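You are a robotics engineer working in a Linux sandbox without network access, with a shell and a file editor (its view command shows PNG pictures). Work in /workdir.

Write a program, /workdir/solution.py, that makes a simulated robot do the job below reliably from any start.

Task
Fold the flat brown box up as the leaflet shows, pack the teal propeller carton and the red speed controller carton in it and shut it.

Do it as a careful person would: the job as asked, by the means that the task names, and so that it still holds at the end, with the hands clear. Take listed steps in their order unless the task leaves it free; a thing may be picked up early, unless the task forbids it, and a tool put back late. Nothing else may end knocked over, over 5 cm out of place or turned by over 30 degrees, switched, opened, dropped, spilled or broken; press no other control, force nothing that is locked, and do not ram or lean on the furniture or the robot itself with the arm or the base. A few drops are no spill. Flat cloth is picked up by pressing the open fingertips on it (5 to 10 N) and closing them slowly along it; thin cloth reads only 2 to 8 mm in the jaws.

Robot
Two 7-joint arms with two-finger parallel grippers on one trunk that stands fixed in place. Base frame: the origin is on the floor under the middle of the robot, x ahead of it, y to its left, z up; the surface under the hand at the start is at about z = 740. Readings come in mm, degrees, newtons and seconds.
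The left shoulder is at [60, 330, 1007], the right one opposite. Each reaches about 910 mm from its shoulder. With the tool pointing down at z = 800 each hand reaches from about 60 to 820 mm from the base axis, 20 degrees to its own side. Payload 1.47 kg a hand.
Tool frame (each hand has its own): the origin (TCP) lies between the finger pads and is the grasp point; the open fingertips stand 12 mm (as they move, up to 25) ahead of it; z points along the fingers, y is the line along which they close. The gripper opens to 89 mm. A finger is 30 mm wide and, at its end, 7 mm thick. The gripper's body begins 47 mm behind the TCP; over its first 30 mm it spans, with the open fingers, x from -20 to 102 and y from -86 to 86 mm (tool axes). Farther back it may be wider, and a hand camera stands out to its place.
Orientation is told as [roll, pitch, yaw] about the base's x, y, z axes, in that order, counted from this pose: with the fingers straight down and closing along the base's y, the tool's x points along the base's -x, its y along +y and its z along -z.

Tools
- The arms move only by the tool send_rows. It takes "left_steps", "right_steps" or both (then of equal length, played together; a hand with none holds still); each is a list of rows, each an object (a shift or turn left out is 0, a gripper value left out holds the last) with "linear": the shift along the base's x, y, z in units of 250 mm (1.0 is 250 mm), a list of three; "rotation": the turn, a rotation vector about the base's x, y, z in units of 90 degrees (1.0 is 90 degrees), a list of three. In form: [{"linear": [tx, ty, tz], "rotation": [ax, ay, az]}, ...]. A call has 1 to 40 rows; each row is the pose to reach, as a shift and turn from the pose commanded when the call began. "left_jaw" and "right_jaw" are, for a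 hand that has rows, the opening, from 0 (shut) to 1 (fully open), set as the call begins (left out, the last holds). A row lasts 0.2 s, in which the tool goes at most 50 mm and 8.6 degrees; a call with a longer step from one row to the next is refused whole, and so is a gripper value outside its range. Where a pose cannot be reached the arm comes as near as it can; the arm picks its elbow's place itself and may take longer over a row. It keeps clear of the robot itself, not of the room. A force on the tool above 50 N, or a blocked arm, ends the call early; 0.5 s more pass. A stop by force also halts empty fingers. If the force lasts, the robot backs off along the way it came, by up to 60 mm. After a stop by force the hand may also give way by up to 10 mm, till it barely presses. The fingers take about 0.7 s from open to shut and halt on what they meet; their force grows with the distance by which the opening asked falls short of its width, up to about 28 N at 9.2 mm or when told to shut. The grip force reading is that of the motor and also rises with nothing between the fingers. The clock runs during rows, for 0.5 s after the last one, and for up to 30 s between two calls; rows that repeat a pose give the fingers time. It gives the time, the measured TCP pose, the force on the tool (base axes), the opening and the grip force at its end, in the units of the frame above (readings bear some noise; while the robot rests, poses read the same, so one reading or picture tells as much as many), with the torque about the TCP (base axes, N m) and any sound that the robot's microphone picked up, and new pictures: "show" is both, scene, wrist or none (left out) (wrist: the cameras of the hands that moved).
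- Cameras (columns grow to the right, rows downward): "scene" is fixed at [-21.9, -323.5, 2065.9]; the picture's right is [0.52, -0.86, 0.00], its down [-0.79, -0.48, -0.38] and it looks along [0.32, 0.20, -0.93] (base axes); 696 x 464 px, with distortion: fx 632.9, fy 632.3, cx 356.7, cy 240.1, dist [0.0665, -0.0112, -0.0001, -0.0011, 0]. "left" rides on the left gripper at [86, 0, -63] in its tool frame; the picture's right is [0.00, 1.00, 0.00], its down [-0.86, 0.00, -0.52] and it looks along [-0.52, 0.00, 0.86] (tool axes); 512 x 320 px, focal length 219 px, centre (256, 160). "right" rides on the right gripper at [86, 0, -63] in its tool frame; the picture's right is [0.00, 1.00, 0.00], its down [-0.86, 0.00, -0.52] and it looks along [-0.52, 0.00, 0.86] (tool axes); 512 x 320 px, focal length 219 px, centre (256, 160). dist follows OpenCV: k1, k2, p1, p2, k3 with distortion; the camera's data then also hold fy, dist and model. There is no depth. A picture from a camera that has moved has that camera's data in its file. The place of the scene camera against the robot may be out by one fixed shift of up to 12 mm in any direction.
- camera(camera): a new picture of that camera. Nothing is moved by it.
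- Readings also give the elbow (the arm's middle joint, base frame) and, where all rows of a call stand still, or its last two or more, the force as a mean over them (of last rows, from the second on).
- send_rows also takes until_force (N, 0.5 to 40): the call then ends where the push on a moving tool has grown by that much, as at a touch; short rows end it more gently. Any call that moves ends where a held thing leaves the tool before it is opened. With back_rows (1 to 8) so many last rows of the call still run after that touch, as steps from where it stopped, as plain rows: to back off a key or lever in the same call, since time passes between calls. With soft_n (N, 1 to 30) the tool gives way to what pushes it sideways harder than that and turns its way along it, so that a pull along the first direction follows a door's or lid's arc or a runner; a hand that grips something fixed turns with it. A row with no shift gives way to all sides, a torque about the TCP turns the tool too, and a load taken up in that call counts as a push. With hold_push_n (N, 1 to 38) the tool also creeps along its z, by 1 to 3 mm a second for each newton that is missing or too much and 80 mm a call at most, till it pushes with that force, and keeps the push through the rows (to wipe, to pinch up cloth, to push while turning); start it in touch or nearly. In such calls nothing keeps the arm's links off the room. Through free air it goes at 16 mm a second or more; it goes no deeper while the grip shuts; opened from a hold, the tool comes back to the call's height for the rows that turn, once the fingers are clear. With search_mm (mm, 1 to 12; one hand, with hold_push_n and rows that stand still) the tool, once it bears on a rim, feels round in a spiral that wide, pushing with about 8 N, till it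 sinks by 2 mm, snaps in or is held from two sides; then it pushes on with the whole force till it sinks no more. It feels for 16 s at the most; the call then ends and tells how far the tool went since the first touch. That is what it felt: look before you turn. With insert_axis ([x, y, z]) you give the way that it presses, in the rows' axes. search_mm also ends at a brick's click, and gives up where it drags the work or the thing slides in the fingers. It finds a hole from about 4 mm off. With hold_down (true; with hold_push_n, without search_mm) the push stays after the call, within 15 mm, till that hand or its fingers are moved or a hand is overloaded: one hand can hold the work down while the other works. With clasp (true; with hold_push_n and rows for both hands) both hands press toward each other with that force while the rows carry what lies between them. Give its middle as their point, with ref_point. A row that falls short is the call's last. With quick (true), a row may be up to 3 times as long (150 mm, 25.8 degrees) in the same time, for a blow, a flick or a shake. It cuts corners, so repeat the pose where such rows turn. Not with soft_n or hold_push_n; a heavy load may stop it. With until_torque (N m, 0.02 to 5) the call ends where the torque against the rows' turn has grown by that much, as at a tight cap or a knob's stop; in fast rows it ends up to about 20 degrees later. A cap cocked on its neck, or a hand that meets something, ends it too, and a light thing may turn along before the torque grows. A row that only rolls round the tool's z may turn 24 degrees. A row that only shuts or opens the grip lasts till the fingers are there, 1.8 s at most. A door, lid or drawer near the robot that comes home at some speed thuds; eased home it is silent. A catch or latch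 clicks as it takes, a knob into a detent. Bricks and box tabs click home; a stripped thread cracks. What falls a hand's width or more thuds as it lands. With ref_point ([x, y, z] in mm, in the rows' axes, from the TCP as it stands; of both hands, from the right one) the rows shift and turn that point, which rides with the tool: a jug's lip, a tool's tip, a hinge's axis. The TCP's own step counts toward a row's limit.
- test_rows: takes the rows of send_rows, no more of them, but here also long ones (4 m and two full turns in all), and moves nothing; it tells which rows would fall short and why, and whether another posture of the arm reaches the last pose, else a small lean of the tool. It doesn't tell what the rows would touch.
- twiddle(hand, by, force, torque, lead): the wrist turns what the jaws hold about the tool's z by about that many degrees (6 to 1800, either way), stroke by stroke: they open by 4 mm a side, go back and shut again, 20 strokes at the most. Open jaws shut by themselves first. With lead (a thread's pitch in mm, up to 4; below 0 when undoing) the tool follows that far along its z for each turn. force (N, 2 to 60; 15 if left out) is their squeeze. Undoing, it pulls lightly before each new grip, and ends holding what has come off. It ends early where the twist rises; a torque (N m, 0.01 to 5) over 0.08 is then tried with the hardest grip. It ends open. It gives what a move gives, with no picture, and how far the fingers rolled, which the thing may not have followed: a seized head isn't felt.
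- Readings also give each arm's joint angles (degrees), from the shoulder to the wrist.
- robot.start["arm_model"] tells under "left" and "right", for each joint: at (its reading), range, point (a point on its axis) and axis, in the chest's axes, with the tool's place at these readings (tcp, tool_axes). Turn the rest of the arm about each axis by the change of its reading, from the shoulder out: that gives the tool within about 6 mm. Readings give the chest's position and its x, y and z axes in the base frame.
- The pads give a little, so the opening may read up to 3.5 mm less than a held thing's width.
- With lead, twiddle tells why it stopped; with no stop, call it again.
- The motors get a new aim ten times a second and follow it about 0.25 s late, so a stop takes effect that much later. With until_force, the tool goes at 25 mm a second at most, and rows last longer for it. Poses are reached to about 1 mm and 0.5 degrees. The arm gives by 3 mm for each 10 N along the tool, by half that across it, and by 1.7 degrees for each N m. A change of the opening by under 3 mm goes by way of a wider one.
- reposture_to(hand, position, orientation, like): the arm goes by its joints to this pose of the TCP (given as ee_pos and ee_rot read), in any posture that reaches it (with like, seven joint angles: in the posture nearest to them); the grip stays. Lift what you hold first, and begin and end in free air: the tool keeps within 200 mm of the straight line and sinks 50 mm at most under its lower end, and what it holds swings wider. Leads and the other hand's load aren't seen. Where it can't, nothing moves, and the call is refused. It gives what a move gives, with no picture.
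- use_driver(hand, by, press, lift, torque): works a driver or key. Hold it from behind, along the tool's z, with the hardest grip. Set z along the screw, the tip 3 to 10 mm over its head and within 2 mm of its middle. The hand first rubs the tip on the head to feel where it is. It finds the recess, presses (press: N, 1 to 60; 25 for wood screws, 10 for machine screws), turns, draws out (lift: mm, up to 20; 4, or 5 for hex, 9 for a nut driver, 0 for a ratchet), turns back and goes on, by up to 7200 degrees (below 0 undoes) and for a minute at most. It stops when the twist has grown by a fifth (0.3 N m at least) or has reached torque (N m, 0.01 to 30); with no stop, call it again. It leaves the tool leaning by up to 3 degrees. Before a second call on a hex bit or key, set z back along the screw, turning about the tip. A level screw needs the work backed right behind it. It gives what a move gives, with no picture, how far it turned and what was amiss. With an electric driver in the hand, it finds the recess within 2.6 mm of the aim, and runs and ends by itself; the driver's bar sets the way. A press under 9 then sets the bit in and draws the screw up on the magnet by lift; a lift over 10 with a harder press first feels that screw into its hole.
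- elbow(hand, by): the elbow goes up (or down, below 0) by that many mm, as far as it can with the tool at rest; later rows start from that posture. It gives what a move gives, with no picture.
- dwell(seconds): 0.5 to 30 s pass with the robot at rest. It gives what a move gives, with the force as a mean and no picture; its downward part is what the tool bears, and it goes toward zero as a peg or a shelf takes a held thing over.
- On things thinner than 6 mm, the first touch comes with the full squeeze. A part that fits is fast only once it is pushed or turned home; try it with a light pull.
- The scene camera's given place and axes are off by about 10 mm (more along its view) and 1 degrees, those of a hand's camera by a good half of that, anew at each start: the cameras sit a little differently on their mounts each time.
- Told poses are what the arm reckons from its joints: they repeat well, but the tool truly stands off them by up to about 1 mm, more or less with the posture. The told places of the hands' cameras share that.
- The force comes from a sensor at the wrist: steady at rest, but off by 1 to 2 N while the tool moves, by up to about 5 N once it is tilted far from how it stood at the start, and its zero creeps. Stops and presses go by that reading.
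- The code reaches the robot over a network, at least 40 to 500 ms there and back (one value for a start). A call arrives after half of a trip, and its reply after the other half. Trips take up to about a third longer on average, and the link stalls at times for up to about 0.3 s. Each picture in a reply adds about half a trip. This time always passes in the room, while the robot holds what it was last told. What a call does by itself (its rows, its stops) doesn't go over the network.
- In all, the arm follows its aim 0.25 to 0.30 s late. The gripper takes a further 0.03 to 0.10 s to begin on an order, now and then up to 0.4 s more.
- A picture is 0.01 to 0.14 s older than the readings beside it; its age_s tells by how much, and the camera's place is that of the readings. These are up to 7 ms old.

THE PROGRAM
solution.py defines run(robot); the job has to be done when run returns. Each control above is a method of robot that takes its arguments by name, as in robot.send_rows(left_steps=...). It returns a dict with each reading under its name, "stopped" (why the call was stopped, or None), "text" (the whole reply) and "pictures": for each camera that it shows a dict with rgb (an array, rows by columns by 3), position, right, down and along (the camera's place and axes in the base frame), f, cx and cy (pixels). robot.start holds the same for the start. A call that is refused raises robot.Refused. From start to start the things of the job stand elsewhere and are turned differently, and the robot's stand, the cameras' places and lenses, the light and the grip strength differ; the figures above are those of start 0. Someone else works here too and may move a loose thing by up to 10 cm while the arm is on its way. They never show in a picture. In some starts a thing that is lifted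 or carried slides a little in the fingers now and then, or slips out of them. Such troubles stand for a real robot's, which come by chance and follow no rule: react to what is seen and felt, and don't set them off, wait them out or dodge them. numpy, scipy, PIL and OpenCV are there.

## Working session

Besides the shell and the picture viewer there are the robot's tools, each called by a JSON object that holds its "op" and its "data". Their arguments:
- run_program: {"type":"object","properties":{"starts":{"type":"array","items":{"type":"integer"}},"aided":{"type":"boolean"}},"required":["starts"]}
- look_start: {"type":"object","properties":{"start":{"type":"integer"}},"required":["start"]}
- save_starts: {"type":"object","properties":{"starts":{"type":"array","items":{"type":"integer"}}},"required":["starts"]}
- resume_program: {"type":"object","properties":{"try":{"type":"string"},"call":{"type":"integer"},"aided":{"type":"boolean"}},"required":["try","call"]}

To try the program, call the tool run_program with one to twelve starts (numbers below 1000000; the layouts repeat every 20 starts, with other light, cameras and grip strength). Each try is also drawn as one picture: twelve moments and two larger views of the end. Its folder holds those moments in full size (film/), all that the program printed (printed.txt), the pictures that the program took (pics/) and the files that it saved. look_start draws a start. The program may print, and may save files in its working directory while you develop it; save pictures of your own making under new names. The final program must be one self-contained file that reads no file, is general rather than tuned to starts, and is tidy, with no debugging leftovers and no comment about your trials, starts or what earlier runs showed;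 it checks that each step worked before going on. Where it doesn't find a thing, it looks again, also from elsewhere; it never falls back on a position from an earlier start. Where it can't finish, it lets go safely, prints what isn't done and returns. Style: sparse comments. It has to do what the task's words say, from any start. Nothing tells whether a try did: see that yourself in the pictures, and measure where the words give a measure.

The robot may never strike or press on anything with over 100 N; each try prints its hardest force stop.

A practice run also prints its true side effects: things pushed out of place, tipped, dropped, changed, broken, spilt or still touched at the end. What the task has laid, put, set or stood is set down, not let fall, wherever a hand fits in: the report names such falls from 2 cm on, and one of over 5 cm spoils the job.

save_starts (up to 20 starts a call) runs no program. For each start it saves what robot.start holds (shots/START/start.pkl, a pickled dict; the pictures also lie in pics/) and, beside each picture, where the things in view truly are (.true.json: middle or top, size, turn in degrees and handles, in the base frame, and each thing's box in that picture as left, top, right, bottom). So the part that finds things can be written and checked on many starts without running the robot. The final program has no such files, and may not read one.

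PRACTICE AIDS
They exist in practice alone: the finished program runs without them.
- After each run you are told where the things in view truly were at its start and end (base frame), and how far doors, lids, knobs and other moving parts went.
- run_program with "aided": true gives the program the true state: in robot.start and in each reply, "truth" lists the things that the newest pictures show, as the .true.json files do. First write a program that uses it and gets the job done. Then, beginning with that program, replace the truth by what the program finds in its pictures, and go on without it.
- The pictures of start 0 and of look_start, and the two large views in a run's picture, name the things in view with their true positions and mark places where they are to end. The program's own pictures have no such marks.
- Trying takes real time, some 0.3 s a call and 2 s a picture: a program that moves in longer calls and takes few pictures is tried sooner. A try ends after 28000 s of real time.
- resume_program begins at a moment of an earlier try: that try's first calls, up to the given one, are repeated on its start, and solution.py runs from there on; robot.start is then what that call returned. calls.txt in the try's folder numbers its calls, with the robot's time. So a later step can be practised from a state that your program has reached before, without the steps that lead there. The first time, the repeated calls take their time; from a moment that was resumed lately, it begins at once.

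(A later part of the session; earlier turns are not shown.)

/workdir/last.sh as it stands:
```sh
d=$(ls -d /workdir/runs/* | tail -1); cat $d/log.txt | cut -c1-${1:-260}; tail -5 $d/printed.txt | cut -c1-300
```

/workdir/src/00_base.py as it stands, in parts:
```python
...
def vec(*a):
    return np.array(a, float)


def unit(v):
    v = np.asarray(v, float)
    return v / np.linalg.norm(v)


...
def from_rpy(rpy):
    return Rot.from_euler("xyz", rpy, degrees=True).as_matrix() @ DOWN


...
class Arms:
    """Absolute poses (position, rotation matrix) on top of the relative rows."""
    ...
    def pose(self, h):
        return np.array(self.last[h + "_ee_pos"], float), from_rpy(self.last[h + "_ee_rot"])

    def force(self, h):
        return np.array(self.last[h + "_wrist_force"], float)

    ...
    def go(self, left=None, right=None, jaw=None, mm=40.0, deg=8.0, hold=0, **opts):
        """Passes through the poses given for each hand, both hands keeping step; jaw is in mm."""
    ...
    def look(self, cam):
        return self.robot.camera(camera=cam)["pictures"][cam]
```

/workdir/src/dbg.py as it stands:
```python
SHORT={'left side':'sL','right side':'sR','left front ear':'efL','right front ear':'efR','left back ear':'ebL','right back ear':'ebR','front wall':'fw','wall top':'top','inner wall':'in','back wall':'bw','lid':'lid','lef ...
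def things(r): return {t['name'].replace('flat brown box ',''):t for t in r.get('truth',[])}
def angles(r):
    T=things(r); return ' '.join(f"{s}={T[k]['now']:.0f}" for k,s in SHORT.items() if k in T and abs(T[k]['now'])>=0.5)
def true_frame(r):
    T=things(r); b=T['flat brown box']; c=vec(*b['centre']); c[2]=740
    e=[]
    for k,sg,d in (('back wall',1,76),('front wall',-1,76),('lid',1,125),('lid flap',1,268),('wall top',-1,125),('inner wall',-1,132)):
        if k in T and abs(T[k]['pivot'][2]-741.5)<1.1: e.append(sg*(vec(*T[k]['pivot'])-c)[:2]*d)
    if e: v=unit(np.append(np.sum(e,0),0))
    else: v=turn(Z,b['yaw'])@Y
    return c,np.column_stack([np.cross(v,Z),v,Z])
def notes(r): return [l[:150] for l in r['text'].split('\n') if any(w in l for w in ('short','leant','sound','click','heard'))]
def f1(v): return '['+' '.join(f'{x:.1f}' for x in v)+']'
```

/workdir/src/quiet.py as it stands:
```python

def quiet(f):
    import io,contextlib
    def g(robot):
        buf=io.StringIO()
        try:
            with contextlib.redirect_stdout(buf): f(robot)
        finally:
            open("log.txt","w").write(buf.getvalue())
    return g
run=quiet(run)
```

```bash
cd /workdir; cat > src/exp.py <<'EOF'
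def run(robot):
    a = Arms(robot)
    c,B=true_frame(robot.start)
    def frame(z,x):
        z=unit(B@vec(*z)); x=B@vec(*x); x=unit(x-z*(x@z)); return np.column_stack([x,np.cross(z,x),z])
    cur={}
    def P(p): return c+B@vec(*p)-cur['R']@cur['tip'],cur['R']
    def st(tag,s=None,h='left'):
        p,R=a.pose(h); b=things(a.last).get('flat brown box')
        print(tag,(s or '')[:7],f1(B.T@(p+R@cur['tip']-c)),'F',f1(B.T@a.force(h)),angles(a.last),*notes(a.last))
    p0=a.cmd['left'][0]
    a.go(left=[(p0,from_rpy([0,0,y])) for y in (90,180,270)],jaw={'left':0})
    cur.update(R=frame((0,-0.5,-0.87),(1,0,0)),tip=vec(0,0,24.5))
    a.go(right=P((0,55,20)),left=(c+B@vec(145,-20,80),a.cmd['left'][1]),jaw={'right':0})
    st('touch',a.go(right=P((0,55,0)),mm=3,until_force=3),'right')
    a.go(right=a.cmd['right'],hold=5,hold_push_n=15,hold_down=True,insert_axis=[0,0,-1]); st('press',None,'right')
    robot.camera(camera='scene')
    x=(0,-1,0)
    def tilt(d): return (-math.sin(math.radians(d)),0,-math.cos(math.radians(d)))
    for name,R,tip,w in (('closed t0',frame(tilt(0),x),vec(0,6,24.5),0),('closed t-15',frame(tilt(-12),x),vec(0,6,24.5),0),('narrow',frame(tilt(0),(1,0,0)),vec(-15.5,0,24.5),0),('pad',frame(tilt(8),x),vec(0,-22.5,23.7),45)):
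        cur.update(R=R,tip=tip)
        print(name)
        a.go(left=(a.cmd['left'][0]+30*Z,a.cmd['left'][1]))
        a.go(left=P((139,-20,12)),jaw={'left':w},hold=2)
        st('table',a.go(left=P((139,-20,-5)),mm=2,until_force=2))
        z0=(B.T@(a.cmd['left'][0]+cur['R']@cur['tip']-c))[2]
        for u in (136,135,134,133,132,131,130):
            a.go(left=P((u,-20,z0)),hold=2); st(f'u{u}')
            if (B.T@a.force('left'))[0]>5: break
        for ang in (2,4,8,15,25):
            r=49.5; t=math.radians(ang)
            st(f'lift{ang}',a.go(left=P((u-r*(1-math.cos(t)),-20,z0+r*math.sin(t)*(1-ang/300))),mm=2,hold=2))
        if 'sR' in angles(a.last): break
EOF
cat src/00_base.py src/dbg.py src/exp.py src/quiet.py > solution.py
```

```text
(no output)
```

{"op": "run_program", "data": {"starts": [13], "aided": true}}

```text
start 13: the program ran to its end; ended at 41 s after 21 calls; force stops 0; side effects: spares box is still touched; picture: runs/009_start13/film.png
truly, at the start (base frame, mm): flat brown box middle [502.0, 211.0, 741.0], turned 170.0 degrees; teal propeller carton middle [611.0, -291.0, 750.0], turned -89.0 degrees; flat brown box inside top [502.0, 209.0, 743.0], turned 170.0 degrees; red speed controller carton middle [605.0, -165.0, 750.0], turned 109.0 degrees; flat brown box right side middle [392.0, 230.0, 741.0], turned to 0.0 degrees (shut 90.0, open 0.0); flat brown box right back ear middle [375.0, 130.0, 741.0], turned to 0.0 degrees (shut 90.0, open 0.0); flat brown box back wall middle [484.0, 111.0, 741.0], turned to -0.0 degrees (shut 90.0, open 0.0); flat brown box right front ear middle [410.0, 331.0, 741.0], turned to -0.0 degrees (shut 90.0, open 0.0); flat brown box lid flap middle [452.0, -74.0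, 741.0], turned to 0.0 degrees (shut 90.0, open 0.0); flat brown box front wall middle [519.0, 310.0, 741.0], turned to -0.0 degrees (shut 90.0, open 0.0); flat brown box wall top middle [524.0, 338.0, 741.0], turned to -0.0 degrees (shut 90.0, open 0.0); flat brown box right lid wing middle [368.0, 30.0, 741.0], turned to 0.0 degrees (shut 90.0, open 0.0); flat brown box inner wall middle [529.0, 365.0, 741.0], turned to 0.0 degrees (shut 90.0, open 0.0); flat brown box lid middle [468.0, 16.0, 741.0], turned to 0.0 degrees (shut 90.0, open 0.0); flat brown box left side middle [611.0, 191.0, 741.0], turned to 0.0 degrees (shut 90.0, open 0.0); flat brown box left back ear middle [594.0, 92.0, 741.0], turned to 0.0 degrees (shut 90.0, open 0.0)
truly, at the end (base frame, mm): flat brown box middle [505.0, 212.0, 741.0], turned 170.0 degrees; teal propeller carton middle [611.0, -291.0, 750.0], turned -89.0 degrees; flat brown box inside top [505.0, 210.0, 743.0], turned 170.0 degrees; red speed controller carton middle [605.0, -165.0, 750.0], turned 109.0 degrees; flat brown box back wall middle [487.0, 112.0, 742.0], turned to 0.2 degrees (shut 90.0, open 0.0); flat brown box right side middle [396.0, 232.0, 742.0], turned to 0.6 degrees (shut 90.0, open 0.0); flat brown box right front ear middle [414.0, 333.0, 742.0], turned to -0.0 degrees (shut 90.0, open 0.0); flat brown box left back ear middle [597.0, 93.0, 742.0], turned to 0.1 degrees (shut 90.0, open 0.0); flat brown box right back ear middle [378.0, 133.0, 742.0], turned to 0.1 degrees (shut 90.0, open 0.0); flat brown box left side middle [615.0, 192.0, 742.0], turned to 0.1 degrees (shut 90.0, open 0.0); flat brown box lid middle [471.0, 18.0, 742.0], turned to -0.2 degrees (shut 90.0, open 0.0); flat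 brown box front wall middle [523.0, 312.0, 742.0], turned to -0.0 degrees (shut 90.0, open 0.0); flat brown box left lid wing middle [569.0, -3.0, 742.0], turned to -0.0 degrees (shut 90.0, open 0.0); flat brown box right lid wing middle [371.0, 33.0, 742.0], turned to -0.0 degrees (shut 90.0, open 0.0); flat brown box wall top middle [528.0, 339.0, 742.0], turned to -0.0 degrees (shut 90.0, open 0.0); flat brown box inner wall middle [533.0, 366.0, 742.0], turned to -0.0 degrees (shut 90.0, open 0.0)
truly, parts that move: flat brown box right side turns from 90 (shut) to 0 (open) degrees: 0 at the start, 0 to 5.5 on the way, 0.6 at the end; flat brown box right back ear turns from 90 (shut) to 0 (open) degrees: 0 at the start, 0 to 0.1 on the way, 0.1 at the end; flat brown box back wall turns from 90 (shut) to 0 (open) degrees: -0 at the start, -0 to 0.2 on the way, 0.2 at the end; flat brown box right front ear turns from 90 (shut) to 0 (open) degrees: -0 at the start, -0 to -0 on the way, -0 at the end; flat brown box lid flap turns from 90 (shut) to 0 (open) degrees: 0 at the start, 0 to 0 on the way, 0 at the end; flat brown box front wall turns from 90 (shut) to 0 (open) degrees: -0 at the start, -0 to -0 on the way, -0 at the end; flat brown box wall top turns from 90 (shut) to 0 (open) degrees: -0 at the start, -0 to -0 on the way, -0 at the end; flat brown box right lid wing turns from 90 (shut) to 0 (open) degrees: 0 at the start, 0 to 0 on the way, -0 at the end
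```

```bash
cd /workdir; bash last.sh 200
```

```text
touch stopped [0.9 54.9 4.9] F [-0.2 -0.4 0.3] 
press  [-1.0 53.4 3.3] F [4.0 4.3 16.0] 
closed t0
table stopped [139.6 -19.1 -0.0] F [-0.1 -0.0 0.2] 
u136  [136.8 -19.8 0.2] F [-0.2 -0.1 -0.1] 
u135  [135.7 -19.9 -0.1] F [-0.2 0.2 -0.1] 
u134  [134.7 -19.1 -0.1] F [-0.1 0.2 0.0] 
u133  [134.2 -19.2 -0.0] F [0.9 0.1 0.0] 
u132  [134.2 -19.2 0.1] F [2.6 0.4 1.3] 
u131  [134.0 -19.3 0.1] F [2.8 0.6 1.4] 
u130  [133.4 -19.5 -0.2] F [4.9 -1.2 2.7] 
lift2  [133.2 -19.6 -0.2] F [4.2 -1.2 0.1] 
lift4  [132.6 -19.5 1.7] F [3.6 -1.1 -0.8] sR=2
lift8  [132.2 -19.6 4.8] F [3.6 -1.1 -1.6] sR=6
lift15  [129.0 -18.9 11.9] F [0.2 0.1 -0.1] sR=1
lift25  [125.5 -19.4 19.1] F [-0.1 -0.1 0.0] sR=1
```

```bash
cd /workdir; python3 - <<'EOF'
s=open('src/exp.py').read()
i=s.index("    p0=a.cmd"); j=s.index("    robot.camera")
s=s[:i]+s[j:]
s=s.replace("('closed t0',frame(tilt(0),x),vec(0,6,24.5),0),('closed t-15',frame(tilt(-12),x),vec(0,6,24.5),0),('narrow',frame(tilt(0),(1,0,0)),vec(-15.5,0,24.5),0),('pad',frame(tilt(8),x),vec(0,-22.5,23.7),45)",
 "('narrow',frame(tilt(0),(1,0,0)),vec(-15.5,0,24.5),0),('pad',frame(tilt(8),x),vec(0,-22.5,23.7),45)")
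s=s.replace("(136,135,134,133,132,131,130)","(135,133,131,130,129,128,127)").replace("[0]>5","[0]>6")
s=s.replace("(2,4,8,15,25)","(4,8,12,16,20,25,30,40,50)").replace("        if 'sR' in angles(a.last): break","        if things(a.last)['right side']['now']>15: break")
s+="""
    a.look('left')
    for u in (100,92,85,78,70,62):
        st(f'push{u}',a.go(left=P((u,-20,30)),mm=5,hold=2))
        st(f'   back',a.go(left=P((135,-20,30)),mm=8,hold=2))
"""
open('src/exp.py','w').write(s)
EOF
cat src/00_base.py src/dbg.py src/exp.py src/quiet.py > solution.py
```

```text
(no output)
```

{"op": "resume_program", "data": {"try": "009_start13", "call": 5, "aided": true}}

```text
start 13: the program ran to its end; ended at 115 s after 48 calls; force stops 0; side effects: spares box is still touched; picture: runs/010_start13/film.png
truly, at the start (base frame, mm): flat brown box middle [502.0, 211.0, 741.0], turned 170.0 degrees; teal propeller carton middle [611.0, -291.0, 750.0], turned -89.0 degrees; flat brown box inside top [502.0, 209.0, 743.0], turned 170.0 degrees; red speed controller carton middle [605.0, -165.0, 750.0], turned 109.0 degrees; flat brown box right side middle [392.0, 230.0, 741.0], turned to 0.0 degrees (shut 90.0, open 0.0); flat brown box right back ear middle [375.0, 130.0, 741.0], turned to 0.0 degrees (shut 90.0, open 0.0); flat brown box back wall middle [484.0, 111.0, 741.0], turned to -0.0 degrees (shut 90.0, open 0.0); flat brown box right front ear middle [410.0, 331.0, 741.0], turned to -0.0 degrees (shut 90.0, open 0.0); flat brown box lid flap middle [452.0, -74.0, 741.0], turned to 0.0 degrees (shut 90.0, open 0.0); flat brown box front wall middle [519.0, 310.0, 741.0], turned to -0.0 degrees (shut 90.0, open 0.0); flat brown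 box wall top middle [524.0, 338.0, 741.0], turned to -0.0 degrees (shut 90.0, open 0.0); flat brown box right lid wing middle [368.0, 30.0, 741.0], turned to 0.0 degrees (shut 90.0, open 0.0); flat brown box inner wall middle [529.0, 365.0, 741.0], turned to 0.0 degrees (shut 90.0, open 0.0); flat brown box lid middle [468.0, 16.0, 741.0], turned to 0.0 degrees (shut 90.0, open 0.0); flat brown box left side middle [611.0, 191.0, 741.0], turned to 0.0 degrees (shut 90.0, open 0.0); flat brown box left back ear middle [594.0, 92.0, 741.0], turned to 0.0 degrees (shut 90.0, open 0.0)
truly, at the end (base frame, mm): flat brown box middle [507.0, 212.0, 741.0], turned 169.0 degrees; teal propeller carton middle [611.0, -291.0, 750.0], turned -89.0 degrees; flat brown box inside top [507.0, 210.0, 743.0], turned 169.0 degrees; red speed controller carton middle [605.0, -165.0, 750.0], turned 109.0 degrees; flat brown box back wall middle [489.0, 113.0, 742.0], turned to 0.1 degrees (shut 90.0, open 0.0); flat brown box right side middle [398.0, 233.0, 742.0], turned to 0.5 degrees (shut 90.0, open 0.0); flat brown box right front ear middle [417.0, 333.0, 742.0], turned to -0.0 degrees (shut 90.0, open 0.0); flat brown box left back ear middle [598.0, 93.0, 742.0], turned to 0.1 degrees (shut 90.0, open 0.0); flat brown box right back ear middle [380.0, 134.0, 742.0], turned to 0.1 degrees (shut 90.0, open 0.0); flat brown box left side middle [617.0, 192.0, 742.0], turned to 0.1 degrees (shut 90.0, open 0.0); flat brown box lid middle [471.0, 18.0, 742.0], turned to -0.1 degrees (shut 90.0, open 0.0); flat brown box front wall middle [526.0, 312.0, 742.0], turned to 0.0 degrees (shut 90.0, open 0.0); flat brown box left lid wing middle [569.0, -3.0, 742.0], turned to -0.0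 degrees (shut 90.0, open 0.0); flat brown box right lid wing middle [371.0, 34.0, 742.0], turned to -0.0 degrees (shut 90.0, open 0.0); flat brown box wall top middle [531.0, 339.0, 742.0], turned to -0.0 degrees (shut 90.0, open 0.0); flat brown box inner wall middle [536.0, 366.0, 742.0], turned to -0.0 degrees (shut 90.0, open 0.0)
truly, parts that move: flat brown box right side turns from 90 (shut) to 0 (open) degrees: 0 at the start, 0 to 5.8 on the way, 0.5 at the end; flat brown box right back ear turns from 90 (shut) to 0 (open) degrees: 0 at the start, 0 to 0.1 on the way, 0.1 at the end; flat brown box back wall turns from 90 (shut) to 0 (open) degrees: -0 at the start, -0 to 0.2 on the way, 0.1 at the end; flat brown box right front ear turns from 90 (shut) to 0 (open) degrees: -0 at the start, -0 to -0 on the way, -0 at the end; flat brown box lid flap turns from 90 (shut) to 0 (open) degrees: 0 at the start, 0 to 0 on the way, 0 at the end; flat brown box front wall turns from 90 (shut) to 0 (open) degrees: -0 at the start, -0 to -0 on the way, 0 at the end; flat brown box wall top turns from 90 (shut) to 0 (open) degrees: -0 at the start, -0 to -0 on the way, -0 at the end; flat brown box right lid wing turns from 90 (shut) to 0 (open) degrees: 0 at the start, 0 to 0 on the way, -0 at the end
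```

```bash
cd /workdir; bash last.sh 200
```

```text
narrow
table stopped [138.9 -19.2 -0.1] F [-0.3 0.1 0.0] 
u135  [135.2 -19.9 0.2] F [-0.2 0.1 0.0] 
u133  [134.4 -20.5 0.0] F [2.3 -0.0 0.0] 
u131  [133.0 -21.3 -0.2] F [4.8 -1.4 1.0] 
u130  [132.3 -21.4 -0.3] F [6.0 -1.4 2.6] 
lift4  [131.8 -20.8 2.7] F [3.7 -1.2 -1.1] sR=3
lift8  [131.1 -20.5 6.8] F [2.8 -0.1 -1.2] sR=6
lift12  [128.7 -20.6 10.5] F [-0.3 0.2 0.1] sR=1
lift16  [128.1 -20.7 13.2] F [-0.4 -0.1 0.1] sR=1
lift20  [126.6 -21.1 16.3] F [-0.2 0.2 0.0] sR=1
lift25  [125.3 -20.2 19.8] F [-0.3 0.2 -0.1] sR=1
lift30  [123.2 -20.3 22.3] F [0.0 0.0 0.0] sR=1
lift40  [118.1 -21.1 28.5] F [-0.3 0.1 0.0] sR=1
lift50  [112.5 -20.8 31.7] F [-0.1 0.1 0.1] sR=1
pad
table stopped [139.5 -20.2 0.4] F [-0.4 -0.2 0.9] sR=1
u135  [135.4 -21.4 0.8] F [-0.1 0.1 0.2] sR=1
u133  [133.5 -21.8 0.9] F [-0.2 -0.1 0.4] sR=1
u131  [131.3 -21.0 0.5] F [2.5 -0.4 3.9] 
u130  [131.2 -21.0 0.5] F [2.6 -0.3 2.9] 
u129  [130.9 -20.9 0.4] F [4.7 -0.1 4.4] 
u128  [130.7 -20.9 0.4] F [6.7 0.1 6.3] 
lift4  [130.4 -21.3 1.8] F [3.9 -0.2 -0.5] sR=2
lift8  [130.0 -21.4 5.4] F [3.7 -1.2 -1.7] sR=6
lift12  [126.9 -21.0 9.6] F [0.1 0.0 0.1] sR=0
lift16  [126.4 -20.9 13.6] F [-0.2 -0.2 0.1] sR=0
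lift20  [125.0 -21.2 15.9] F [0.0 0.0 0.0] sR=0
lift25  [123.3 -21.4 19.5] F [-0.0 0.1 -0.2] sR=0
lift30  [120.9 -21.5 23.2] F [-0.1 -0.0 0.3] sR=0
lift40  [116.6 -21.6 28.0] F [-0.1 0.2 0.1] sR=0
lift50  [110.1 -21.2 31.9] F [-0.4 -0.1 0.0] sR=0
push100  [99.9 -21.9 30.1] F [-0.1 0.1 0.1] sR=0
   back  [134.8 -21.7 30.0] F [-0.3 0.0 0.0] sR=0
push92  [91.6 -21.1 29.8] F [-0.1 0.3 0.1] sR=0
   back  [134.3 -21.5 30.6] F [-0.3 0.1 0.1] sR=0
push85  [84.6 -21.3 30.1] F [-0.2 0.1 0.3] sR=0
   back  [135.1 -21.6 30.4] F [-0.0 -0.3 0.4] sR=0
push78  [77.9 -21.4 30.1] F [-0.3 0.0 0.1] sR=0
   back  [134.7 -21.4 30.4] F [-0.2 -0.0 -0.3] sR=0
push70  [70.5 -21.7 30.1] F [-0.3 0.1 0.1] sR=0
   back  [135.0 -21.2 30.6] F [0.0 -0.2 0.0] sR=0
push62  [61.6 -21.6 30.0] F [-0.2 -0.0 0.2] sR=0
   back  [134.8 -22.0 30.2] F [-0.1 -0.1 0.0] sR=0
```

```bash
cd /workdir; cat > src/exp.py <<'EOF'
def run(robot):
    a = Arms(robot)
    c,B=true_frame(robot.start)
    def frame(z,x):
        z=unit(B@vec(*z)); x=B@vec(*x); x=unit(x-z*(x@z)); return np.column_stack([x,np.cross(z,x),z])
    cur={}
    def P(p): return c+B@vec(*p)-cur['R']@cur['tip'],cur['R']
    def st(tag,s=None,h='left'):
        p,R=a.pose(h); b=things(a.last).get('flat brown box')
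        print(tag,(s or '')[:7],f1(B.T@(p+R@cur['tip']-c)),'F',f1(B.T@a.force(h)),angles(a.last),b and f1(B.T@(b['centre']-c)),*notes(a.last))
    p0=a.cmd['left'][0]
    a.go(left=[(p0,from_rpy([0,0,y])) for y in (90,180,270)],jaw={'left':0})
    cur.update(R=frame((0,-0.5,-0.87),(1,0,0)),tip=vec(0,0,24.5))
    a.go(right=P((-20,20,20)),left=(c+B@vec(145,-20,80),a.cmd['left'][1]),jaw={'right':0})
    st('touch',a.go(right=P((-20,20,0)),mm=3,until_force=3),'right')
    a.go(right=a.cmd['right'],hold=5,hold_push_n=30,hold_down=True,insert_axis=[0,0,-1]); st('press',None,'right')
    robot.camera(camera='scene')
    x=(0,-1,0); V=10
    def tilt(d): return (-math.sin(math.radians(d)),0,-math.cos(math.radians(d)))
    for name,R,tip,w in (('narrow',frame(tilt(0),(1,0,0)),vec(-15.5,0,24.5),0),('narrow',frame(tilt(5),(1,0,0)),vec(-15.5,0,24.5),0),('pad',frame(tilt(4),x),vec(0,-10,24.7),20)):
        cur.update(R=R,tip=tip)
        print(name)
        a.go(left=(a.cmd['left'][0]+30*Z,a.cmd['left'][1]))
        a.go(left=P((139,V,12)),jaw={'left':w},hold=2)
        st('table',a.go(left=P((139,V,-5)),mm=2,until_force=2))
        z0=(B.T@(a.cmd['left'][0]+cur['R']@cur['tip']-c))[2]
        st('edge',a.go(left=P((120,V,z0)),mm=2,until_force=3))
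        u=(B.T@(a.cmd['left'][0]+cur['R']@cur['tip']-c))[0]
        r=49.5
        way=[P((u-6,V,z0))]+[P((u-7-r*(1-math.cos(t)),V,z0+r*math.sin(t))) for t in np.radians([8,18,30])]
        st('lift',a.go(left=way,mm=12))
        if things(a.last)['right side']['now']>15: break
    a.look('left')
    for u in (110,100,92,85,78,70,62):
        st(f'push{u}',a.go(left=P((u,V,25)),mm=5,hold=2))
        st(f'   back',a.go(left=P((135,V,25)),mm=8,hold=2))
    a.last=robot.dwell(seconds=20); st('wait')
EOF
cat src/00_base.py src/dbg.py src/exp.py src/quiet.py > solution.py
```

```text
(no output)
```

{"op": "run_program", "data": {"starts": [13], "aided": true}}

```text
start 13: the program ran to its end; ended at 110 s after 37 calls; force stops 0; side effects: spares box is still touched; picture: runs/011_start13/film.png
truly, at the start (base frame, mm): flat brown box middle [502.0, 211.0, 741.0], turned 170.0 degrees; teal propeller carton middle [611.0, -291.0, 750.0], turned -89.0 degrees; flat brown box inside top [502.0, 209.0, 743.0], turned 170.0 degrees; red speed controller carton middle [605.0, -165.0, 750.0], turned 109.0 degrees; flat brown box right side middle [392.0, 230.0, 741.0], turned to 0.0 degrees (shut 90.0, open 0.0); flat brown box right back ear middle [375.0, 130.0, 741.0], turned to 0.0 degrees (shut 90.0, open 0.0); flat brown box back wall middle [484.0, 111.0, 741.0], turned to -0.0 degrees (shut 90.0, open 0.0); flat brown box right front ear middle [410.0, 331.0, 741.0], turned to -0.0 degrees (shut 90.0, open 0.0); flat brown box lid flap middle [452.0, -74.0, 741.0], turned to 0.0 degrees (shut 90.0, open 0.0); flat brown box front wall middle [519.0, 310.0, 741.0], turned to -0.0 degrees (shut 90.0, open 0.0); flat brown box wall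 top middle [524.0, 338.0, 741.0], turned to -0.0 degrees (shut 90.0, open 0.0); flat brown box right lid wing middle [368.0, 30.0, 741.0], turned to 0.0 degrees (shut 90.0, open 0.0); flat brown box inner wall middle [529.0, 365.0, 741.0], turned to 0.0 degrees (shut 90.0, open 0.0); flat brown box lid middle [468.0, 16.0, 741.0], turned to 0.0 degrees (shut 90.0, open 0.0); flat brown box left side middle [611.0, 191.0, 741.0], turned to 0.0 degrees (shut 90.0, open 0.0); flat brown box left back ear middle [594.0, 92.0, 741.0], turned to 0.0 degrees (shut 90.0, open 0.0)
truly, at the end (base frame, mm): flat brown box middle [509.0, 216.0, 741.0], turned 170.0 degrees; teal propeller carton middle [611.0, -291.0, 750.0], turned -89.0 degrees; flat brown box inside top [508.0, 214.0, 743.0], turned 170.0 degrees; red speed controller carton middle [605.0, -165.0, 750.0], turned 109.0 degrees; flat brown box right side middle [399.0, 235.0, 742.0], turned to 0.1 degrees (shut 90.0, open 0.0); flat brown box back wall middle [491.0, 116.0, 742.0], turned to 0.2 degrees (shut 90.0, open 0.0); flat brown box left side middle [618.0, 197.0, 742.0], turned to 0.2 degrees (shut 90.0, open 0.0); flat brown box right back ear middle [382.0, 136.0, 742.0], turned to 0.1 degrees (shut 90.0, open 0.0); flat brown box left back ear middle [600.0, 97.0, 742.0], turned to 0.3 degrees (shut 90.0, open 0.0); flat brown box right front ear middle [417.0, 336.0, 742.0], turned to -0.0 degrees (shut 90.0, open 0.0); flat brown box front wall middle [526.0, 316.0, 742.0], turned to 0.1 degrees (shut 90.0, open 0.0); flat brown box left front ear middle [636.0, 297.0, 742.0], turned to -0.0 degrees (shut 90.0, open 0.0); flat brown box wall top middle [531.0, 343.0, 742.0], turned to -0.0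 degrees (shut 90.0, open 0.0); flat brown box lid middle [474.0, 22.0, 742.0], turned to -0.2 degrees (shut 90.0, open 0.0); flat brown box left lid wing middle [573.0, 1.0, 742.0], turned to 0.0 degrees (shut 90.0, open 0.0); flat brown box inner wall middle [536.0, 370.0, 742.0], turned to -0.0 degrees (shut 90.0, open 0.0)
truly, parts that move: flat brown box right side turns from 90 (shut) to 0 (open) degrees: 0 at the start, 0 to 0.3 on the way, 0.1 at the end; flat brown box right back ear turns from 90 (shut) to 0 (open) degrees: 0 at the start, 0 to 0.1 on the way, 0.1 at the end; flat brown box back wall turns from 90 (shut) to 0 (open) degrees: -0 at the start, -0 to 0.2 on the way, 0.2 at the end; flat brown box right front ear turns from 90 (shut) to 0 (open) degrees: -0 at the start, -0 to -0 on the way, -0 at the end; flat brown box lid flap turns from 90 (shut) to 0 (open) degrees: 0 at the start, 0 to 0 on the way, 0 at the end; flat brown box front wall turns from 90 (shut) to 0 (open) degrees: -0 at the start, -0 to 0.1 on the way, 0.1 at the end; flat brown box wall top turns from 90 (shut) to 0 (open) degrees: -0 at the start, -0 to -0 on the way, -0 at the end; flat brown box right lid wing turns from 90 (shut) to 0 (open) degrees: 0 at the start, 0 to 0 on the way, -0 at the end
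```

```bash
cd /workdir; bash last.sh 200
```

```text
touch stopped [-20.6 20.6 4.9] F [-0.7 -1.2 0.9]  [0.0 0.0 1.0]
press  [-22.4 17.5 3.1] F [6.0 9.4 29.2]  [-2.4 -3.5 1.0]
narrow
table stopped [138.8 9.8 -0.1] F [0.2 -0.2 2.4]  [-2.4 -3.5 1.0]
edge stopped [132.4 9.8 0.2] F [-0.1 0.2 0.0]  [-2.4 -3.5 1.0]
lift  [118.8 9.9 24.5] F [-0.3 -0.1 -0.1]  [-5.2 -5.0 1.0]
narrow
table stopped [139.3 9.7 2.5] F [-0.3 -0.1 0.1]  [-5.2 -5.0 1.0]
edge stopped [135.4 9.8 2.8] F [-0.3 0.0 0.2]  [-5.2 -5.0 1.0]
lift  [122.4 9.7 27.8] F [-0.1 -0.0 -0.1]  [-5.2 -5.0 1.0]
pad
table stopped [139.5 10.4 2.2] F [-0.3 0.1 0.2]  [-5.2 -5.0 1.0]
edge stopped [139.2 10.5 2.3] F [-0.4 0.0 0.0]  [-5.2 -5.0 1.0]
lift  [125.6 9.4 26.4] F [0.1 -0.1 -0.2]  [-5.2 -5.0 1.0]
push110  [109.9 9.7 24.5] F [0.0 -0.1 0.1]  [-5.2 -5.0 1.0]
   back  [134.9 9.7 25.1] F [-0.4 -0.2 0.0]  [-5.2 -5.0 1.0]
push100  [99.7 10.0 25.3] F [-0.3 -0.1 0.0]  [-5.2 -5.0 1.0]
   back  [134.7 9.9 24.9] F [-0.3 -0.1 0.0]  [-5.2 -5.0 1.0]
push92  [91.8 9.8 24.9] F [-0.1 -0.2 0.0]  [-5.2 -5.0 1.0]
   back  [134.4 10.1 25.1] F [-0.2 -0.0 0.2]  [-5.2 -5.0 1.0]
push85  [85.2 9.6 25.0] F [-0.1 0.1 0.0]  [-5.1 -6.0 1.0]
   back  [134.5 9.8 24.4] F [0.0 -0.1 0.1]  [-5.1 -6.0 1.0]
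push78  [78.3 9.9 24.7] F [-0.1 -0.0 0.0]  [-5.1 -6.0 1.0]
   back  [134.6 9.6 24.5] F [-0.2 0.1 0.2]  [-5.1 -6.0 1.0]
push70  [70.0 10.0 24.4] F [0.3 0.1 0.2]  [-5.1 -6.0 1.0]
   back  [134.6 10.3 25.0] F [-0.3 -0.1 0.4]  [-5.1 -6.0 1.0]
push62  [62.4 9.7 24.4] F [-0.2 0.1 0.2]  [-5.1 -6.0 1.0]
   back  [135.0 9.5 25.0] F [-0.3 -0.1 0.0]  [-5.1 -6.0 1.0]
wait  [134.9 9.5 25.0] F [-0.2 0.1 0.0]  [-6.0 -6.1 1.0]
```

```bash
cd /workdir; python3 - <<'EOF'
s=open('src/exp.py').read()
i=s.index("    p0=a.cmd"); j=s.index("    robot.camera")
s=s[:i]+s[j:]
i=s.index("    for name,R")
s=s[:i]+"""    for name,R,tip,w in (('narrow',frame(tilt(0),(1,0,0)),vec(-15.5,0,24.5),0),('pad',frame(tilt(5),x),vec(0,-30,19.7),60)):
        cur.update(R=R,tip=tip)
        print(name)
        a.go(left=(a.cmd['left'][0]+30*Z,a.cmd['left'][1]))
        a.go(left=P((141,V,12)),jaw={'left':w},hold=2)
        st('table',a.go(left=P((141,V,-5)),mm=2,until_force=2))
        z0=(B.T@(a.cmd['left'][0]+cur['R']@cur['tip']-c))[2]; print(z0)
        for u in range(136,110,-2):
            a.go(left=P((u,V,z0-0.3))); st(f'u{u}')
            if (B.T@a.force('left'))[0]>10: break
        r=49.5
        for k,ang in enumerate((4,7,10,13,16,20,25,30,40,50)):
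            t=math.radians(ang)
            st(f'lift{ang}',a.go(left=P((u-0.3*k-r*(1-math.cos(t)),V,z0+r*math.sin(t))),mm=5))
            if ang>8 and things(a.last)['right side']['now']<4: break
        if things(a.last)['right side']['now']>15: break
    else: return
    st(f'   back',a.go(left=P((145,V,25)),mm=8,hold=2))
    st(f'   back',a.go(left=P((145,V,3)),mm=8,hold=2))
    for u,z in ((120,10),(110,20),(100,25),(92,25),(85,25),(78,25),(70,25),(62,20)):
        st(f'push{u}',a.go(left=P((u,V,z)),mm=8,hold=2))
        st(f'   back',a.go(left=P((135,V,10)),mm=15,hold=2))
    a.last=robot.dwell(seconds=20); st('wait')
"""
open('src/exp.py','w').write(s)
EOF
cat src/00_base.py src/dbg.py src/exp.py src/quiet.py > solution.py
```

```text
(no output)
```

{"op": "resume_program", "data": {"try": "011_start13", "call": 5, "aided": true}}

```text
start 13: the program ran to its end; ended at 120 s after 50 calls; force stops 0; side effects: spares box is still touched; picture: runs/012_start13/film.png
truly, at the start (base frame, mm): flat brown box middle [502.0, 211.0, 741.0], turned 170.0 degrees; teal propeller carton middle [611.0, -291.0, 750.0], turned -89.0 degrees; flat brown box inside top [502.0, 209.0, 743.0], turned 170.0 degrees; red speed controller carton middle [605.0, -165.0, 750.0], turned 109.0 degrees; flat brown box right side middle [392.0, 230.0, 741.0], turned to 0.0 degrees (shut 90.0, open 0.0); flat brown box right back ear middle [375.0, 130.0, 741.0], turned to 0.0 degrees (shut 90.0, open 0.0); flat brown box back wall middle [484.0, 111.0, 741.0], turned to -0.0 degrees (shut 90.0, open 0.0); flat brown box right front ear middle [410.0, 331.0, 741.0], turned to -0.0 degrees (shut 90.0, open 0.0); flat brown box lid flap middle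 [452.0, -74.0, 741.0], turned to 0.0 degrees (shut 90.0, open 0.0); flat brown box front wall middle [519.0, 310.0, 741.0], turned to -0.0 degrees (shut 90.0, open 0.0); flat brown box wall top middle [524.0, 338.0, 741.0], turned to -0.0 degrees (shut 90.0, open 0.0); flat brown box right lid wing middle [368.0, 30.0, 741.0], turned to 0.0 degrees (shut 90.0, open 0.0); flat brown box inner wall middle [529.0, 365.0, 741.0], turned to 0.0 degrees (shut 90.0, open 0.0); flat brown box lid middle [468.0, 16.0, 741.0], turned to 0.0 degrees (shut 90.0, open 0.0); flat brown box left side middle [611.0, 191.0, 741.0], turned to 0.0 degrees (shut 90.0, open 0.0); flat brown box left back ear middle [594.0, 92.0, 741.0], turned to 0.0 degrees (shut 90.0, open 0.0)
truly, at the end (base frame, mm): flat brown box middle [518.0, 214.0, 741.0], turned 170.0 degrees; teal propeller carton middle [611.0, -291.0, 750.0], turned -89.0 degrees; flat brown box inside top [518.0, 212.0, 743.0], turned 170.0 degrees; red speed controller carton middle [605.0, -165.0, 750.0], turned 109.0 degrees; flat brown box right side middle [419.0, 232.0, 762.0], turned to 55.9 degrees (shut 90.0, open 0.0); flat brown box back wall middle [500.0, 114.0, 742.0], turned to 0.2 degrees (shut 90.0, open 0.0); flat brown box right back ear middle [401.0, 133.0, 762.0], turned to 0.1 degrees (shut 90.0, open 0.0); flat brown box left side middle [627.0, 194.0, 742.0], turned to 0.3 degrees (shut 90.0, open 0.0); flat brown box right front ear middle [438.0, 333.0, 762.0], turned to -0.0 degrees (shut 90.0, open 0.0); flat brown box left back ear middle [609.0, 95.0, 742.0], turned to 0.3 degrees (shut 90.0, open 0.0); flat brown box front wall middle [536.0, 313.0, 742.0], turned to 0.7 degrees (shut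 90.0, open 0.0); flat brown box wall top middle [541.0, 341.0, 742.0], turned to -0.0 degrees (shut 90.0, open 0.0); flat brown box left front ear middle [646.0, 294.0, 742.0], turned to -0.0 degrees (shut 90.0, open 0.0); flat brown box lid middle [482.0, 20.0, 742.0], turned to -0.2 degrees (shut 90.0, open 0.0); flat brown box left lid wing middle [581.0, -1.0, 742.0], turned to 0.0 degrees (shut 90.0, open 0.0); flat brown box inner wall middle [546.0, 368.0, 743.0], turned to -0.0 degrees (shut 90.0, open 0.0)
truly, parts that move: flat brown box right side turns from 90 (shut) to 0 (open) degrees: 0 at the start, 0 to 107.8 on the way, 55.9 at the end; flat brown box right back ear turns from 90 (shut) to 0 (open) degrees: 0 at the start, 0 to 0.1 on the way, 0.1 at the end; flat brown box back wall turns from 90 (shut) to 0 (open) degrees: -0 at the start, -0 to 0.2 on the way, 0.2 at the end; flat brown box right front ear turns from 90 (shut) to 0 (open) degrees: -0 at the start, -0 to -0 on the way, -0 at the end; flat brown box lid flap turns from 90 (shut) to 0 (open) degrees: 0 at the start, 0 to 0 on the way, 0 at the end; flat brown box front wall turns from 90 (shut) to 0 (open) degrees: -0 at the start, -0 to 0.7 on the way, 0.7 at the end; flat brown box wall top turns from 90 (shut) to 0 (open) degrees: -0 at the start, -0 to -0 on the way, -0 at the end; flat brown box right lid wing turns from 90 (shut) to 0 (open) degrees: 0 at the start, 0 to 0 on the way, -0 at the end
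```

```bash
cd /workdir; bash last.sh 200
```

```text
narrow
table stopped [139.6 9.9 0.0] F [-0.2 0.3 0.0]  [0.0 0.0 1.0]
0.005555555555588398
u136  [135.3 10.4 -0.2] F [2.0 0.1 3.9]  [0.0 0.0 1.0]
u134  [135.0 9.9 -0.3] F [7.8 -0.3 9.9]  [0.0 0.0 1.0]
u132  [134.9 9.9 -0.3] F [15.1 0.0 17.7]  [0.0 0.0 1.0]
lift4  [133.9 9.4 1.6] F [3.8 0.2 -0.7] sR=2 [-0.8 -1.2 1.0]
lift7  [133.8 9.3 4.4] F [3.8 -1.1 -1.1] sR=5 [-0.8 -1.2 1.0]
lift10  [133.4 9.4 6.5] F [4.2 -0.5 -1.5] sR=6 [-1.8 -1.3 1.0]
lift13  [132.7 9.4 8.9] F [4.6 -0.7 -1.5] sR=8 [-1.8 -1.3 1.0]
lift16  [128.3 9.9 13.5] F [-0.3 0.0 -0.1]  [-1.8 -1.3 1.0]
pad
table stopped [140.6 9.5 1.8] F [-0.5 0.1 0.2]  [-1.8 -1.3 1.0]
1.7999999999999545
u136  [135.6 9.8 1.6] F [1.5 0.4 4.7]  [-1.8 -1.3 1.0]
u134  [133.7 9.7 1.6] F [0.0 -0.6 2.0]  [-1.8 -1.3 1.0]
u132  [132.8 9.8 1.5] F [3.2 -0.1 5.2]  [-1.8 -1.3 1.0]
u130  [132.4 9.8 1.3] F [6.3 0.8 4.6]  [-1.8 -1.3 1.0]
u128  [131.8 9.6 1.0] F [9.2 0.7 8.9]  [-1.8 -1.3 1.0]
u126  [131.4 9.6 0.8] F [11.4 -1.4 8.7]  [-1.8 -1.3 1.0]
lift4  [131.5 9.5 2.0] F [9.0 -0.4 -0.2] sR=1 [-2.8 -1.5 1.0]
lift7  [130.9 9.1 4.6] F [8.9 -0.2 -0.5] sR=4 [-2.8 -1.5 1.0]
lift10  [130.3 8.9 7.6] F [8.0 -0.6 -1.0] sR=8 [-3.8 -1.7 1.0]
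lift13  [129.7 8.9 9.8] F [8.8 -1.8 -1.4] sR=10 [-3.8 -1.7 1.0]
lift16  [128.8 9.0 11.7] F [8.8 -2.2 -1.5] sR=13 [-3.6 -2.7 1.0]
lift20  [127.9 8.9 14.5] F [9.7 -1.1 -1.4] sR=16 [-3.6 -2.7 1.0]
lift25  [125.9 8.9 19.2] F [9.7 -1.5 -0.5] sR=22 [-3.6 -2.7 1.0]
lift30  [123.4 9.1 23.8] F [10.1 -1.6 0.9] sR=28 [-3.6 -2.7 1.0]
lift40  [117.6 8.8 32.1] F [10.4 -0.9 3.3] sR=39 [-4.6 -2.8 1.0]
lift50  [110.1 9.1 39.3] F [9.8 -1.0 6.7] sR=52 [-4.6 -2.8 1.0]
   back  [144.2 8.7 24.7] F [-0.3 0.0 -0.1] sR=22 [-4.6 -2.8 1.0]
   back  [144.2 9.2 2.8] F [-0.1 -0.0 0.2] sR=22 [-4.6 -2.8 1.0]
push120  [124.3 9.2 8.3] F [9.3 -0.2 3.1] sR=25 [-4.6 -2.8 1.0]
   back  [134.2 9.4 9.8] F [0.1 0.1 -0.1] sR=23 [-4.6 -2.8 1.0]
push110  [113.3 8.8 19.0] F [8.3 -1.0 3.7] sR=43 [-7.7 -2.4 1.0]
   back  [134.3 8.9 9.2] F [-0.3 0.1 0.3] sR=23 [-7.7 -2.4 1.0]
push100  [102.0 9.3 24.4] F [6.0 0.4 2.6] sR=57 fw=1 [-9.7 -2.7 1.0]
   back  [134.2 9.0 9.9] F [-0.1 0.1 0.1] sR=27 fw=1 [-9.7 -2.7 1.0]
push92  [93.5 9.3 23.9] F [4.1 0.0 1.1] sR=69 fw=1 [-9.7 -2.7 1.0]
   back  [134.3 9.3 9.9] F [0.3 -0.0 0.2] sR=33 fw=1 [-9.7 -2.7 1.0]
push85  [85.6 9.1 24.1] F [3.3 -0.5 1.6] sR=78 fw=1 [-9.7 -2.7 1.0]
   back  [134.4 8.9 9.7] F [-0.0 0.2 0.3] sR=38 fw=1 [-9.7 -2.7 1.0]
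push78  [80.1 9.3 23.2] F [4.7 0.4 -0.7] sR=85 fw=1 [-9.7 -2.7 1.0]
   back  [134.6 9.0 9.4] F [-0.1 0.1 0.2] sR=43 fw=1 [-9.7 -2.7 1.0]
push70  [73.0 9.1 22.3] F [6.7 0.1 -2.1] sR=102 fw=1 [-9.7 -2.7 1.0]
   back  [134.5 8.7 9.9] F [-0.3 -0.1 0.1] sR=51 fw=1 [-9.7 -2.7 1.0]
push62  [68.8 9.3 17.6] F [17.3 -0.5 3.8] sR=108 fw=1 [-12.8 -2.3 1.0]
   back  [134.4 9.0 9.8] F [-0.1 -0.1 0.1] sR=56 fw=1 [-12.8 -2.3 1.0]
wait  [134.2 9.2 9.9] F [-0.4 0.1 0.0] sR=56 fw=1 [-12.8 -2.3 1.0]
```

```bash
cd /workdir; python3 - <<'EOF'
s=open('src/exp.py').read()
i=s.index("    for name,R")
s=s[:i]+"""    cur.update(R=frame((-0.17,0.25,-1),x),tip=vec(0,6,24.5)); V=-35
    a.go(left=(a.cmd['left'][0]+60*Z+B@vec(25,0,0),a.cmd['left'][1]))
    a.go(left=P((140,V,70)),jaw={'left':0})
    a.go(left=P((130,V,25)))
    def arc(d,r=40):
        t=math.radians(d); return P((86.5+r*math.cos(t)+1.5*math.sin(t),V,1.5+r*math.sin(t)-1.5*math.cos(t)+3.5))
    for top in (120,135,150,165,178,185):
        st(f'push{top}',a.go(left=[arc(d) for d in list(range(70,top,15))+[top]],mm=11,hold=1))
        st(f'   back',a.go(left=[arc(d) for d in list(range(70,top,15))[::-1]]+[P((125,V,30))],mm=15))
    st(f'push{top}',a.go(left=[arc(d) for d in list(range(70,top,15))+[top]],mm=11,hold=1))
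    a.look('left'); robot.camera(camera='scene')
    a.last=robot.dwell(seconds=15); st('wait')
    st(f'   back',a.go(left=[arc(d) for d in list(range(70,top,15))[::-1]]+[P((125,V,30))],mm=15))
    a.last=robot.dwell(seconds=25); st('wait')
"""
open('src/exp.py','w').write(s)
EOF
cat src/00_base.py src/dbg.py src/exp.py src/quiet.py > solution.py
```

```text
(no output)
```

{"op": "resume_program", "data": {"try": "012_start13", "call": 49, "aided": true}}

```text
start 13: the program ran to its end; ended at 174 s after 22 calls; force stops 1, the hardest at 50 N; side effects: spares box is still touched; picture: runs/013_start13/film.png
truly, at the start (base frame, mm): flat brown box middle [502.0, 211.0, 741.0], turned 170.0 degrees; teal propeller carton middle [611.0, -291.0, 750.0], turned -89.0 degrees; flat brown box inside top [502.0, 209.0, 743.0], turned 170.0 degrees; red speed controller carton middle [605.0, -165.0, 750.0], turned 109.0 degrees; flat brown box right side middle [392.0, 230.0, 741.0], turned to 0.0 degrees (shut 90.0, open 0.0); flat brown box right back ear middle [375.0, 130.0, 741.0], turned to 0.0 degrees (shut 90.0, open 0.0); flat brown box back wall middle [484.0, 111.0, 741.0], turned to -0.0 degrees (shut 90.0, open 0.0); flat brown box right front ear middle [410.0, 331.0, 741.0], turned to -0.0 degrees (shut 90.0, open 0.0); flat brown box lid flap middle [452.0, -74.0, 741.0], turned to 0.0 degrees (shut 90.0, open 0.0); flat brown box front wall middle [519.0, 310.0, 741.0], turned to -0.0 degrees (shut 90.0, open 0.0); flat brown box wall top middle [524.0, 338.0, 741.0], turned to -0.0 degrees (shut 90.0, open 0.0); flat brown box right lid wing middle [368.0, 30.0, 741.0], turned to 0.0 degrees (shut 90.0, open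 0.0); flat brown box inner wall middle [529.0, 365.0, 741.0], turned to 0.0 degrees (shut 90.0, open 0.0); flat brown box lid middle [468.0, 16.0, 741.0], turned to 0.0 degrees (shut 90.0, open 0.0); flat brown box left side middle [611.0, 191.0, 741.0], turned to 0.0 degrees (shut 90.0, open 0.0); flat brown box left back ear middle [594.0, 92.0, 741.0], turned to 0.0 degrees (shut 90.0, open 0.0)
truly, at the end (base frame, mm): flat brown box middle [517.0, 215.0, 741.0], turned 169.0 degrees; teal propeller carton middle [611.0, -291.0, 750.0], turned -89.0 degrees; flat brown box inside top [517.0, 213.0, 743.0], turned 169.0 degrees; red speed controller carton middle [605.0, -165.0, 750.0], turned 109.0 degrees; flat brown box right front ear middle [432.0, 328.0, 767.0], turned to -42.6 degrees (shut 90.0, open 0.0); flat brown box right side middle [434.0, 231.0, 766.0], turned to 94.0 degrees (shut 90.0, open 0.0); flat brown box back wall middle [498.0, 116.0, 742.0], turned to 0.0 degrees (shut 90.0, open 0.0); flat brown box left side middle [626.0, 194.0, 742.0], turned to 0.2 degrees (shut 90.0, open 0.0); flat brown box left back ear middle [607.0, 95.0, 742.0], turned to 0.3 degrees (shut 90.0, open 0.0); flat brown box right back ear middle [398.0, 143.0, 767.0], turned to -42.6 degrees (shut 90.0, open 0.0); flat brown box front wall middle [536.0, 315.0, 742.0], turned to 0.3 degrees (shut 90.0, open 0.0); flat brown box wall top middle [541.0, 342.0, 742.0], turned to -0.0 degrees (shut 90.0, open 0.0); flat brown box left front ear middle [645.0, 295.0, 742.0], turned to -0.0 degrees (shut 90.0, open 0.0); flat brown box lid middle [480.0, 21.0, 742.0], turned to -0.0 degrees (shut 90.0, open 0.0); flat brown box left lid wing middle [578.0, -1.0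, 742.0], turned to 0.0 degrees (shut 90.0, open 0.0); flat brown box inner wall middle [546.0, 369.0, 742.0], turned to -0.0 degrees (shut 90.0, open 0.0)
truly, parts that move: flat brown box right side turns from 90 (shut) to 0 (open) degrees: 0 at the start, 0 to 162.3 on the way, 94 at the end; flat brown box right back ear turns from 90 (shut) to 0 (open) degrees: 0 at the start, -78.9 to 0.1 on the way, -42.6 at the end; flat brown box back wall turns from 90 (shut) to 0 (open) degrees: -0 at the start, -0 to 0.2 on the way, 0 at the end; flat brown box right front ear turns from 90 (shut) to 0 (open) degrees: -0 at the start, -78.9 to -0 on the way, -42.6 at the end; flat brown box lid flap turns from 90 (shut) to 0 (open) degrees: 0 at the start, 0 to 0 on the way, 0 at the end; flat brown box front wall turns from 90 (shut) to 0 (open) degrees: -0 at the start, -0 to 0.6 on the way, 0.3 at the end; flat brown box wall top turns from 90 (shut) to 0 (open) degrees: -0 at the start, -0 to -0 on the way, -0 at the end; flat brown box right lid wing turns from 90 (shut) to 0 (open) degrees: 0 at the start, 0 to 0 on the way, -0 at the end
```

```bash
cd /workdir; bash last.sh 250
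```

```text
push120  [65.7 -34.9 41.7] F [3.1 1.7 0.9] sR=121 fw=1 [0.0 0.0 1.0]
   back  [122.8 -35.3 31.7] F [-0.4 0.7 0.7] sR=53 fw=1 [0.0 0.0 1.0]
push135  [57.2 -34.7 35.9] F [3.4 1.5 1.7] sR=134 [0.0 0.0 1.0]
   back  [122.8 -34.9 31.8] F [-0.4 0.5 0.9] sR=63 [0.0 0.0 1.0]
push150  [51.9 -35.0 30.5] F [8.1 1.6 8.7] sR=143 efR=-17 ebR=-17 [0.0 0.0 1.0]
   back  [122.4 -35.4 31.5] F [-0.1 0.6 0.6] sR=76 efR=-6 ebR=-6 [0.0 0.0 1.0]
push165  [48.0 -35.0 24.5] F [10.7 1.3 16.0] sR=153 efR=-47 ebR=-47 [0.0 0.0 1.0]
   back  [122.5 -35.1 31.7] F [-0.5 0.7 0.6] sR=84 efR=-31 ebR=-31 [0.0 0.0 1.0]
push178  [45.0 -34.5 18.9] F [14.5 2.8 27.3] sR=162 efR=-79 ebR=-79 [0.0 0.0 1.0]
   back  [122.7 -35.5 31.8] F [-0.2 0.7 0.5] sR=90 efR=-39 ebR=-39 [0.0 0.0 1.0]
push185  [45.4 -35.1 18.2] F [19.7 3.9 43.2] sR=162 efR=-79 ebR=-79 [0.0 0.0 1.0]
   back  [122.4 -34.5 31.9] F [-0.4 0.7 0.5] sR=93 efR=-42 ebR=-42 [0.0 0.0 1.0]
push185 stopped [44.0 -35.6 21.4] F [1.3 1.6 5.4] sR=158 efR=-74 ebR=-74 [-1.0 -0.2 1.0]
wait  [44.6 -35.5 23.3] F [0.7 0.3 4.3] sR=156 efR=-66 ebR=-66 [-2.0 -0.4 1.0]
   back  [127.6 -34.4 30.6] F [-0.3 0.5 0.6] sR=94 efR=-43 ebR=-43 [-2.0 -0.4 1.0]
wait  [127.4 -34.5 29.6] F [-0.4 0.6 0.5] sR=94 efR=-43 ebR=-43 [-2.0 -0.4 1.0]
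```

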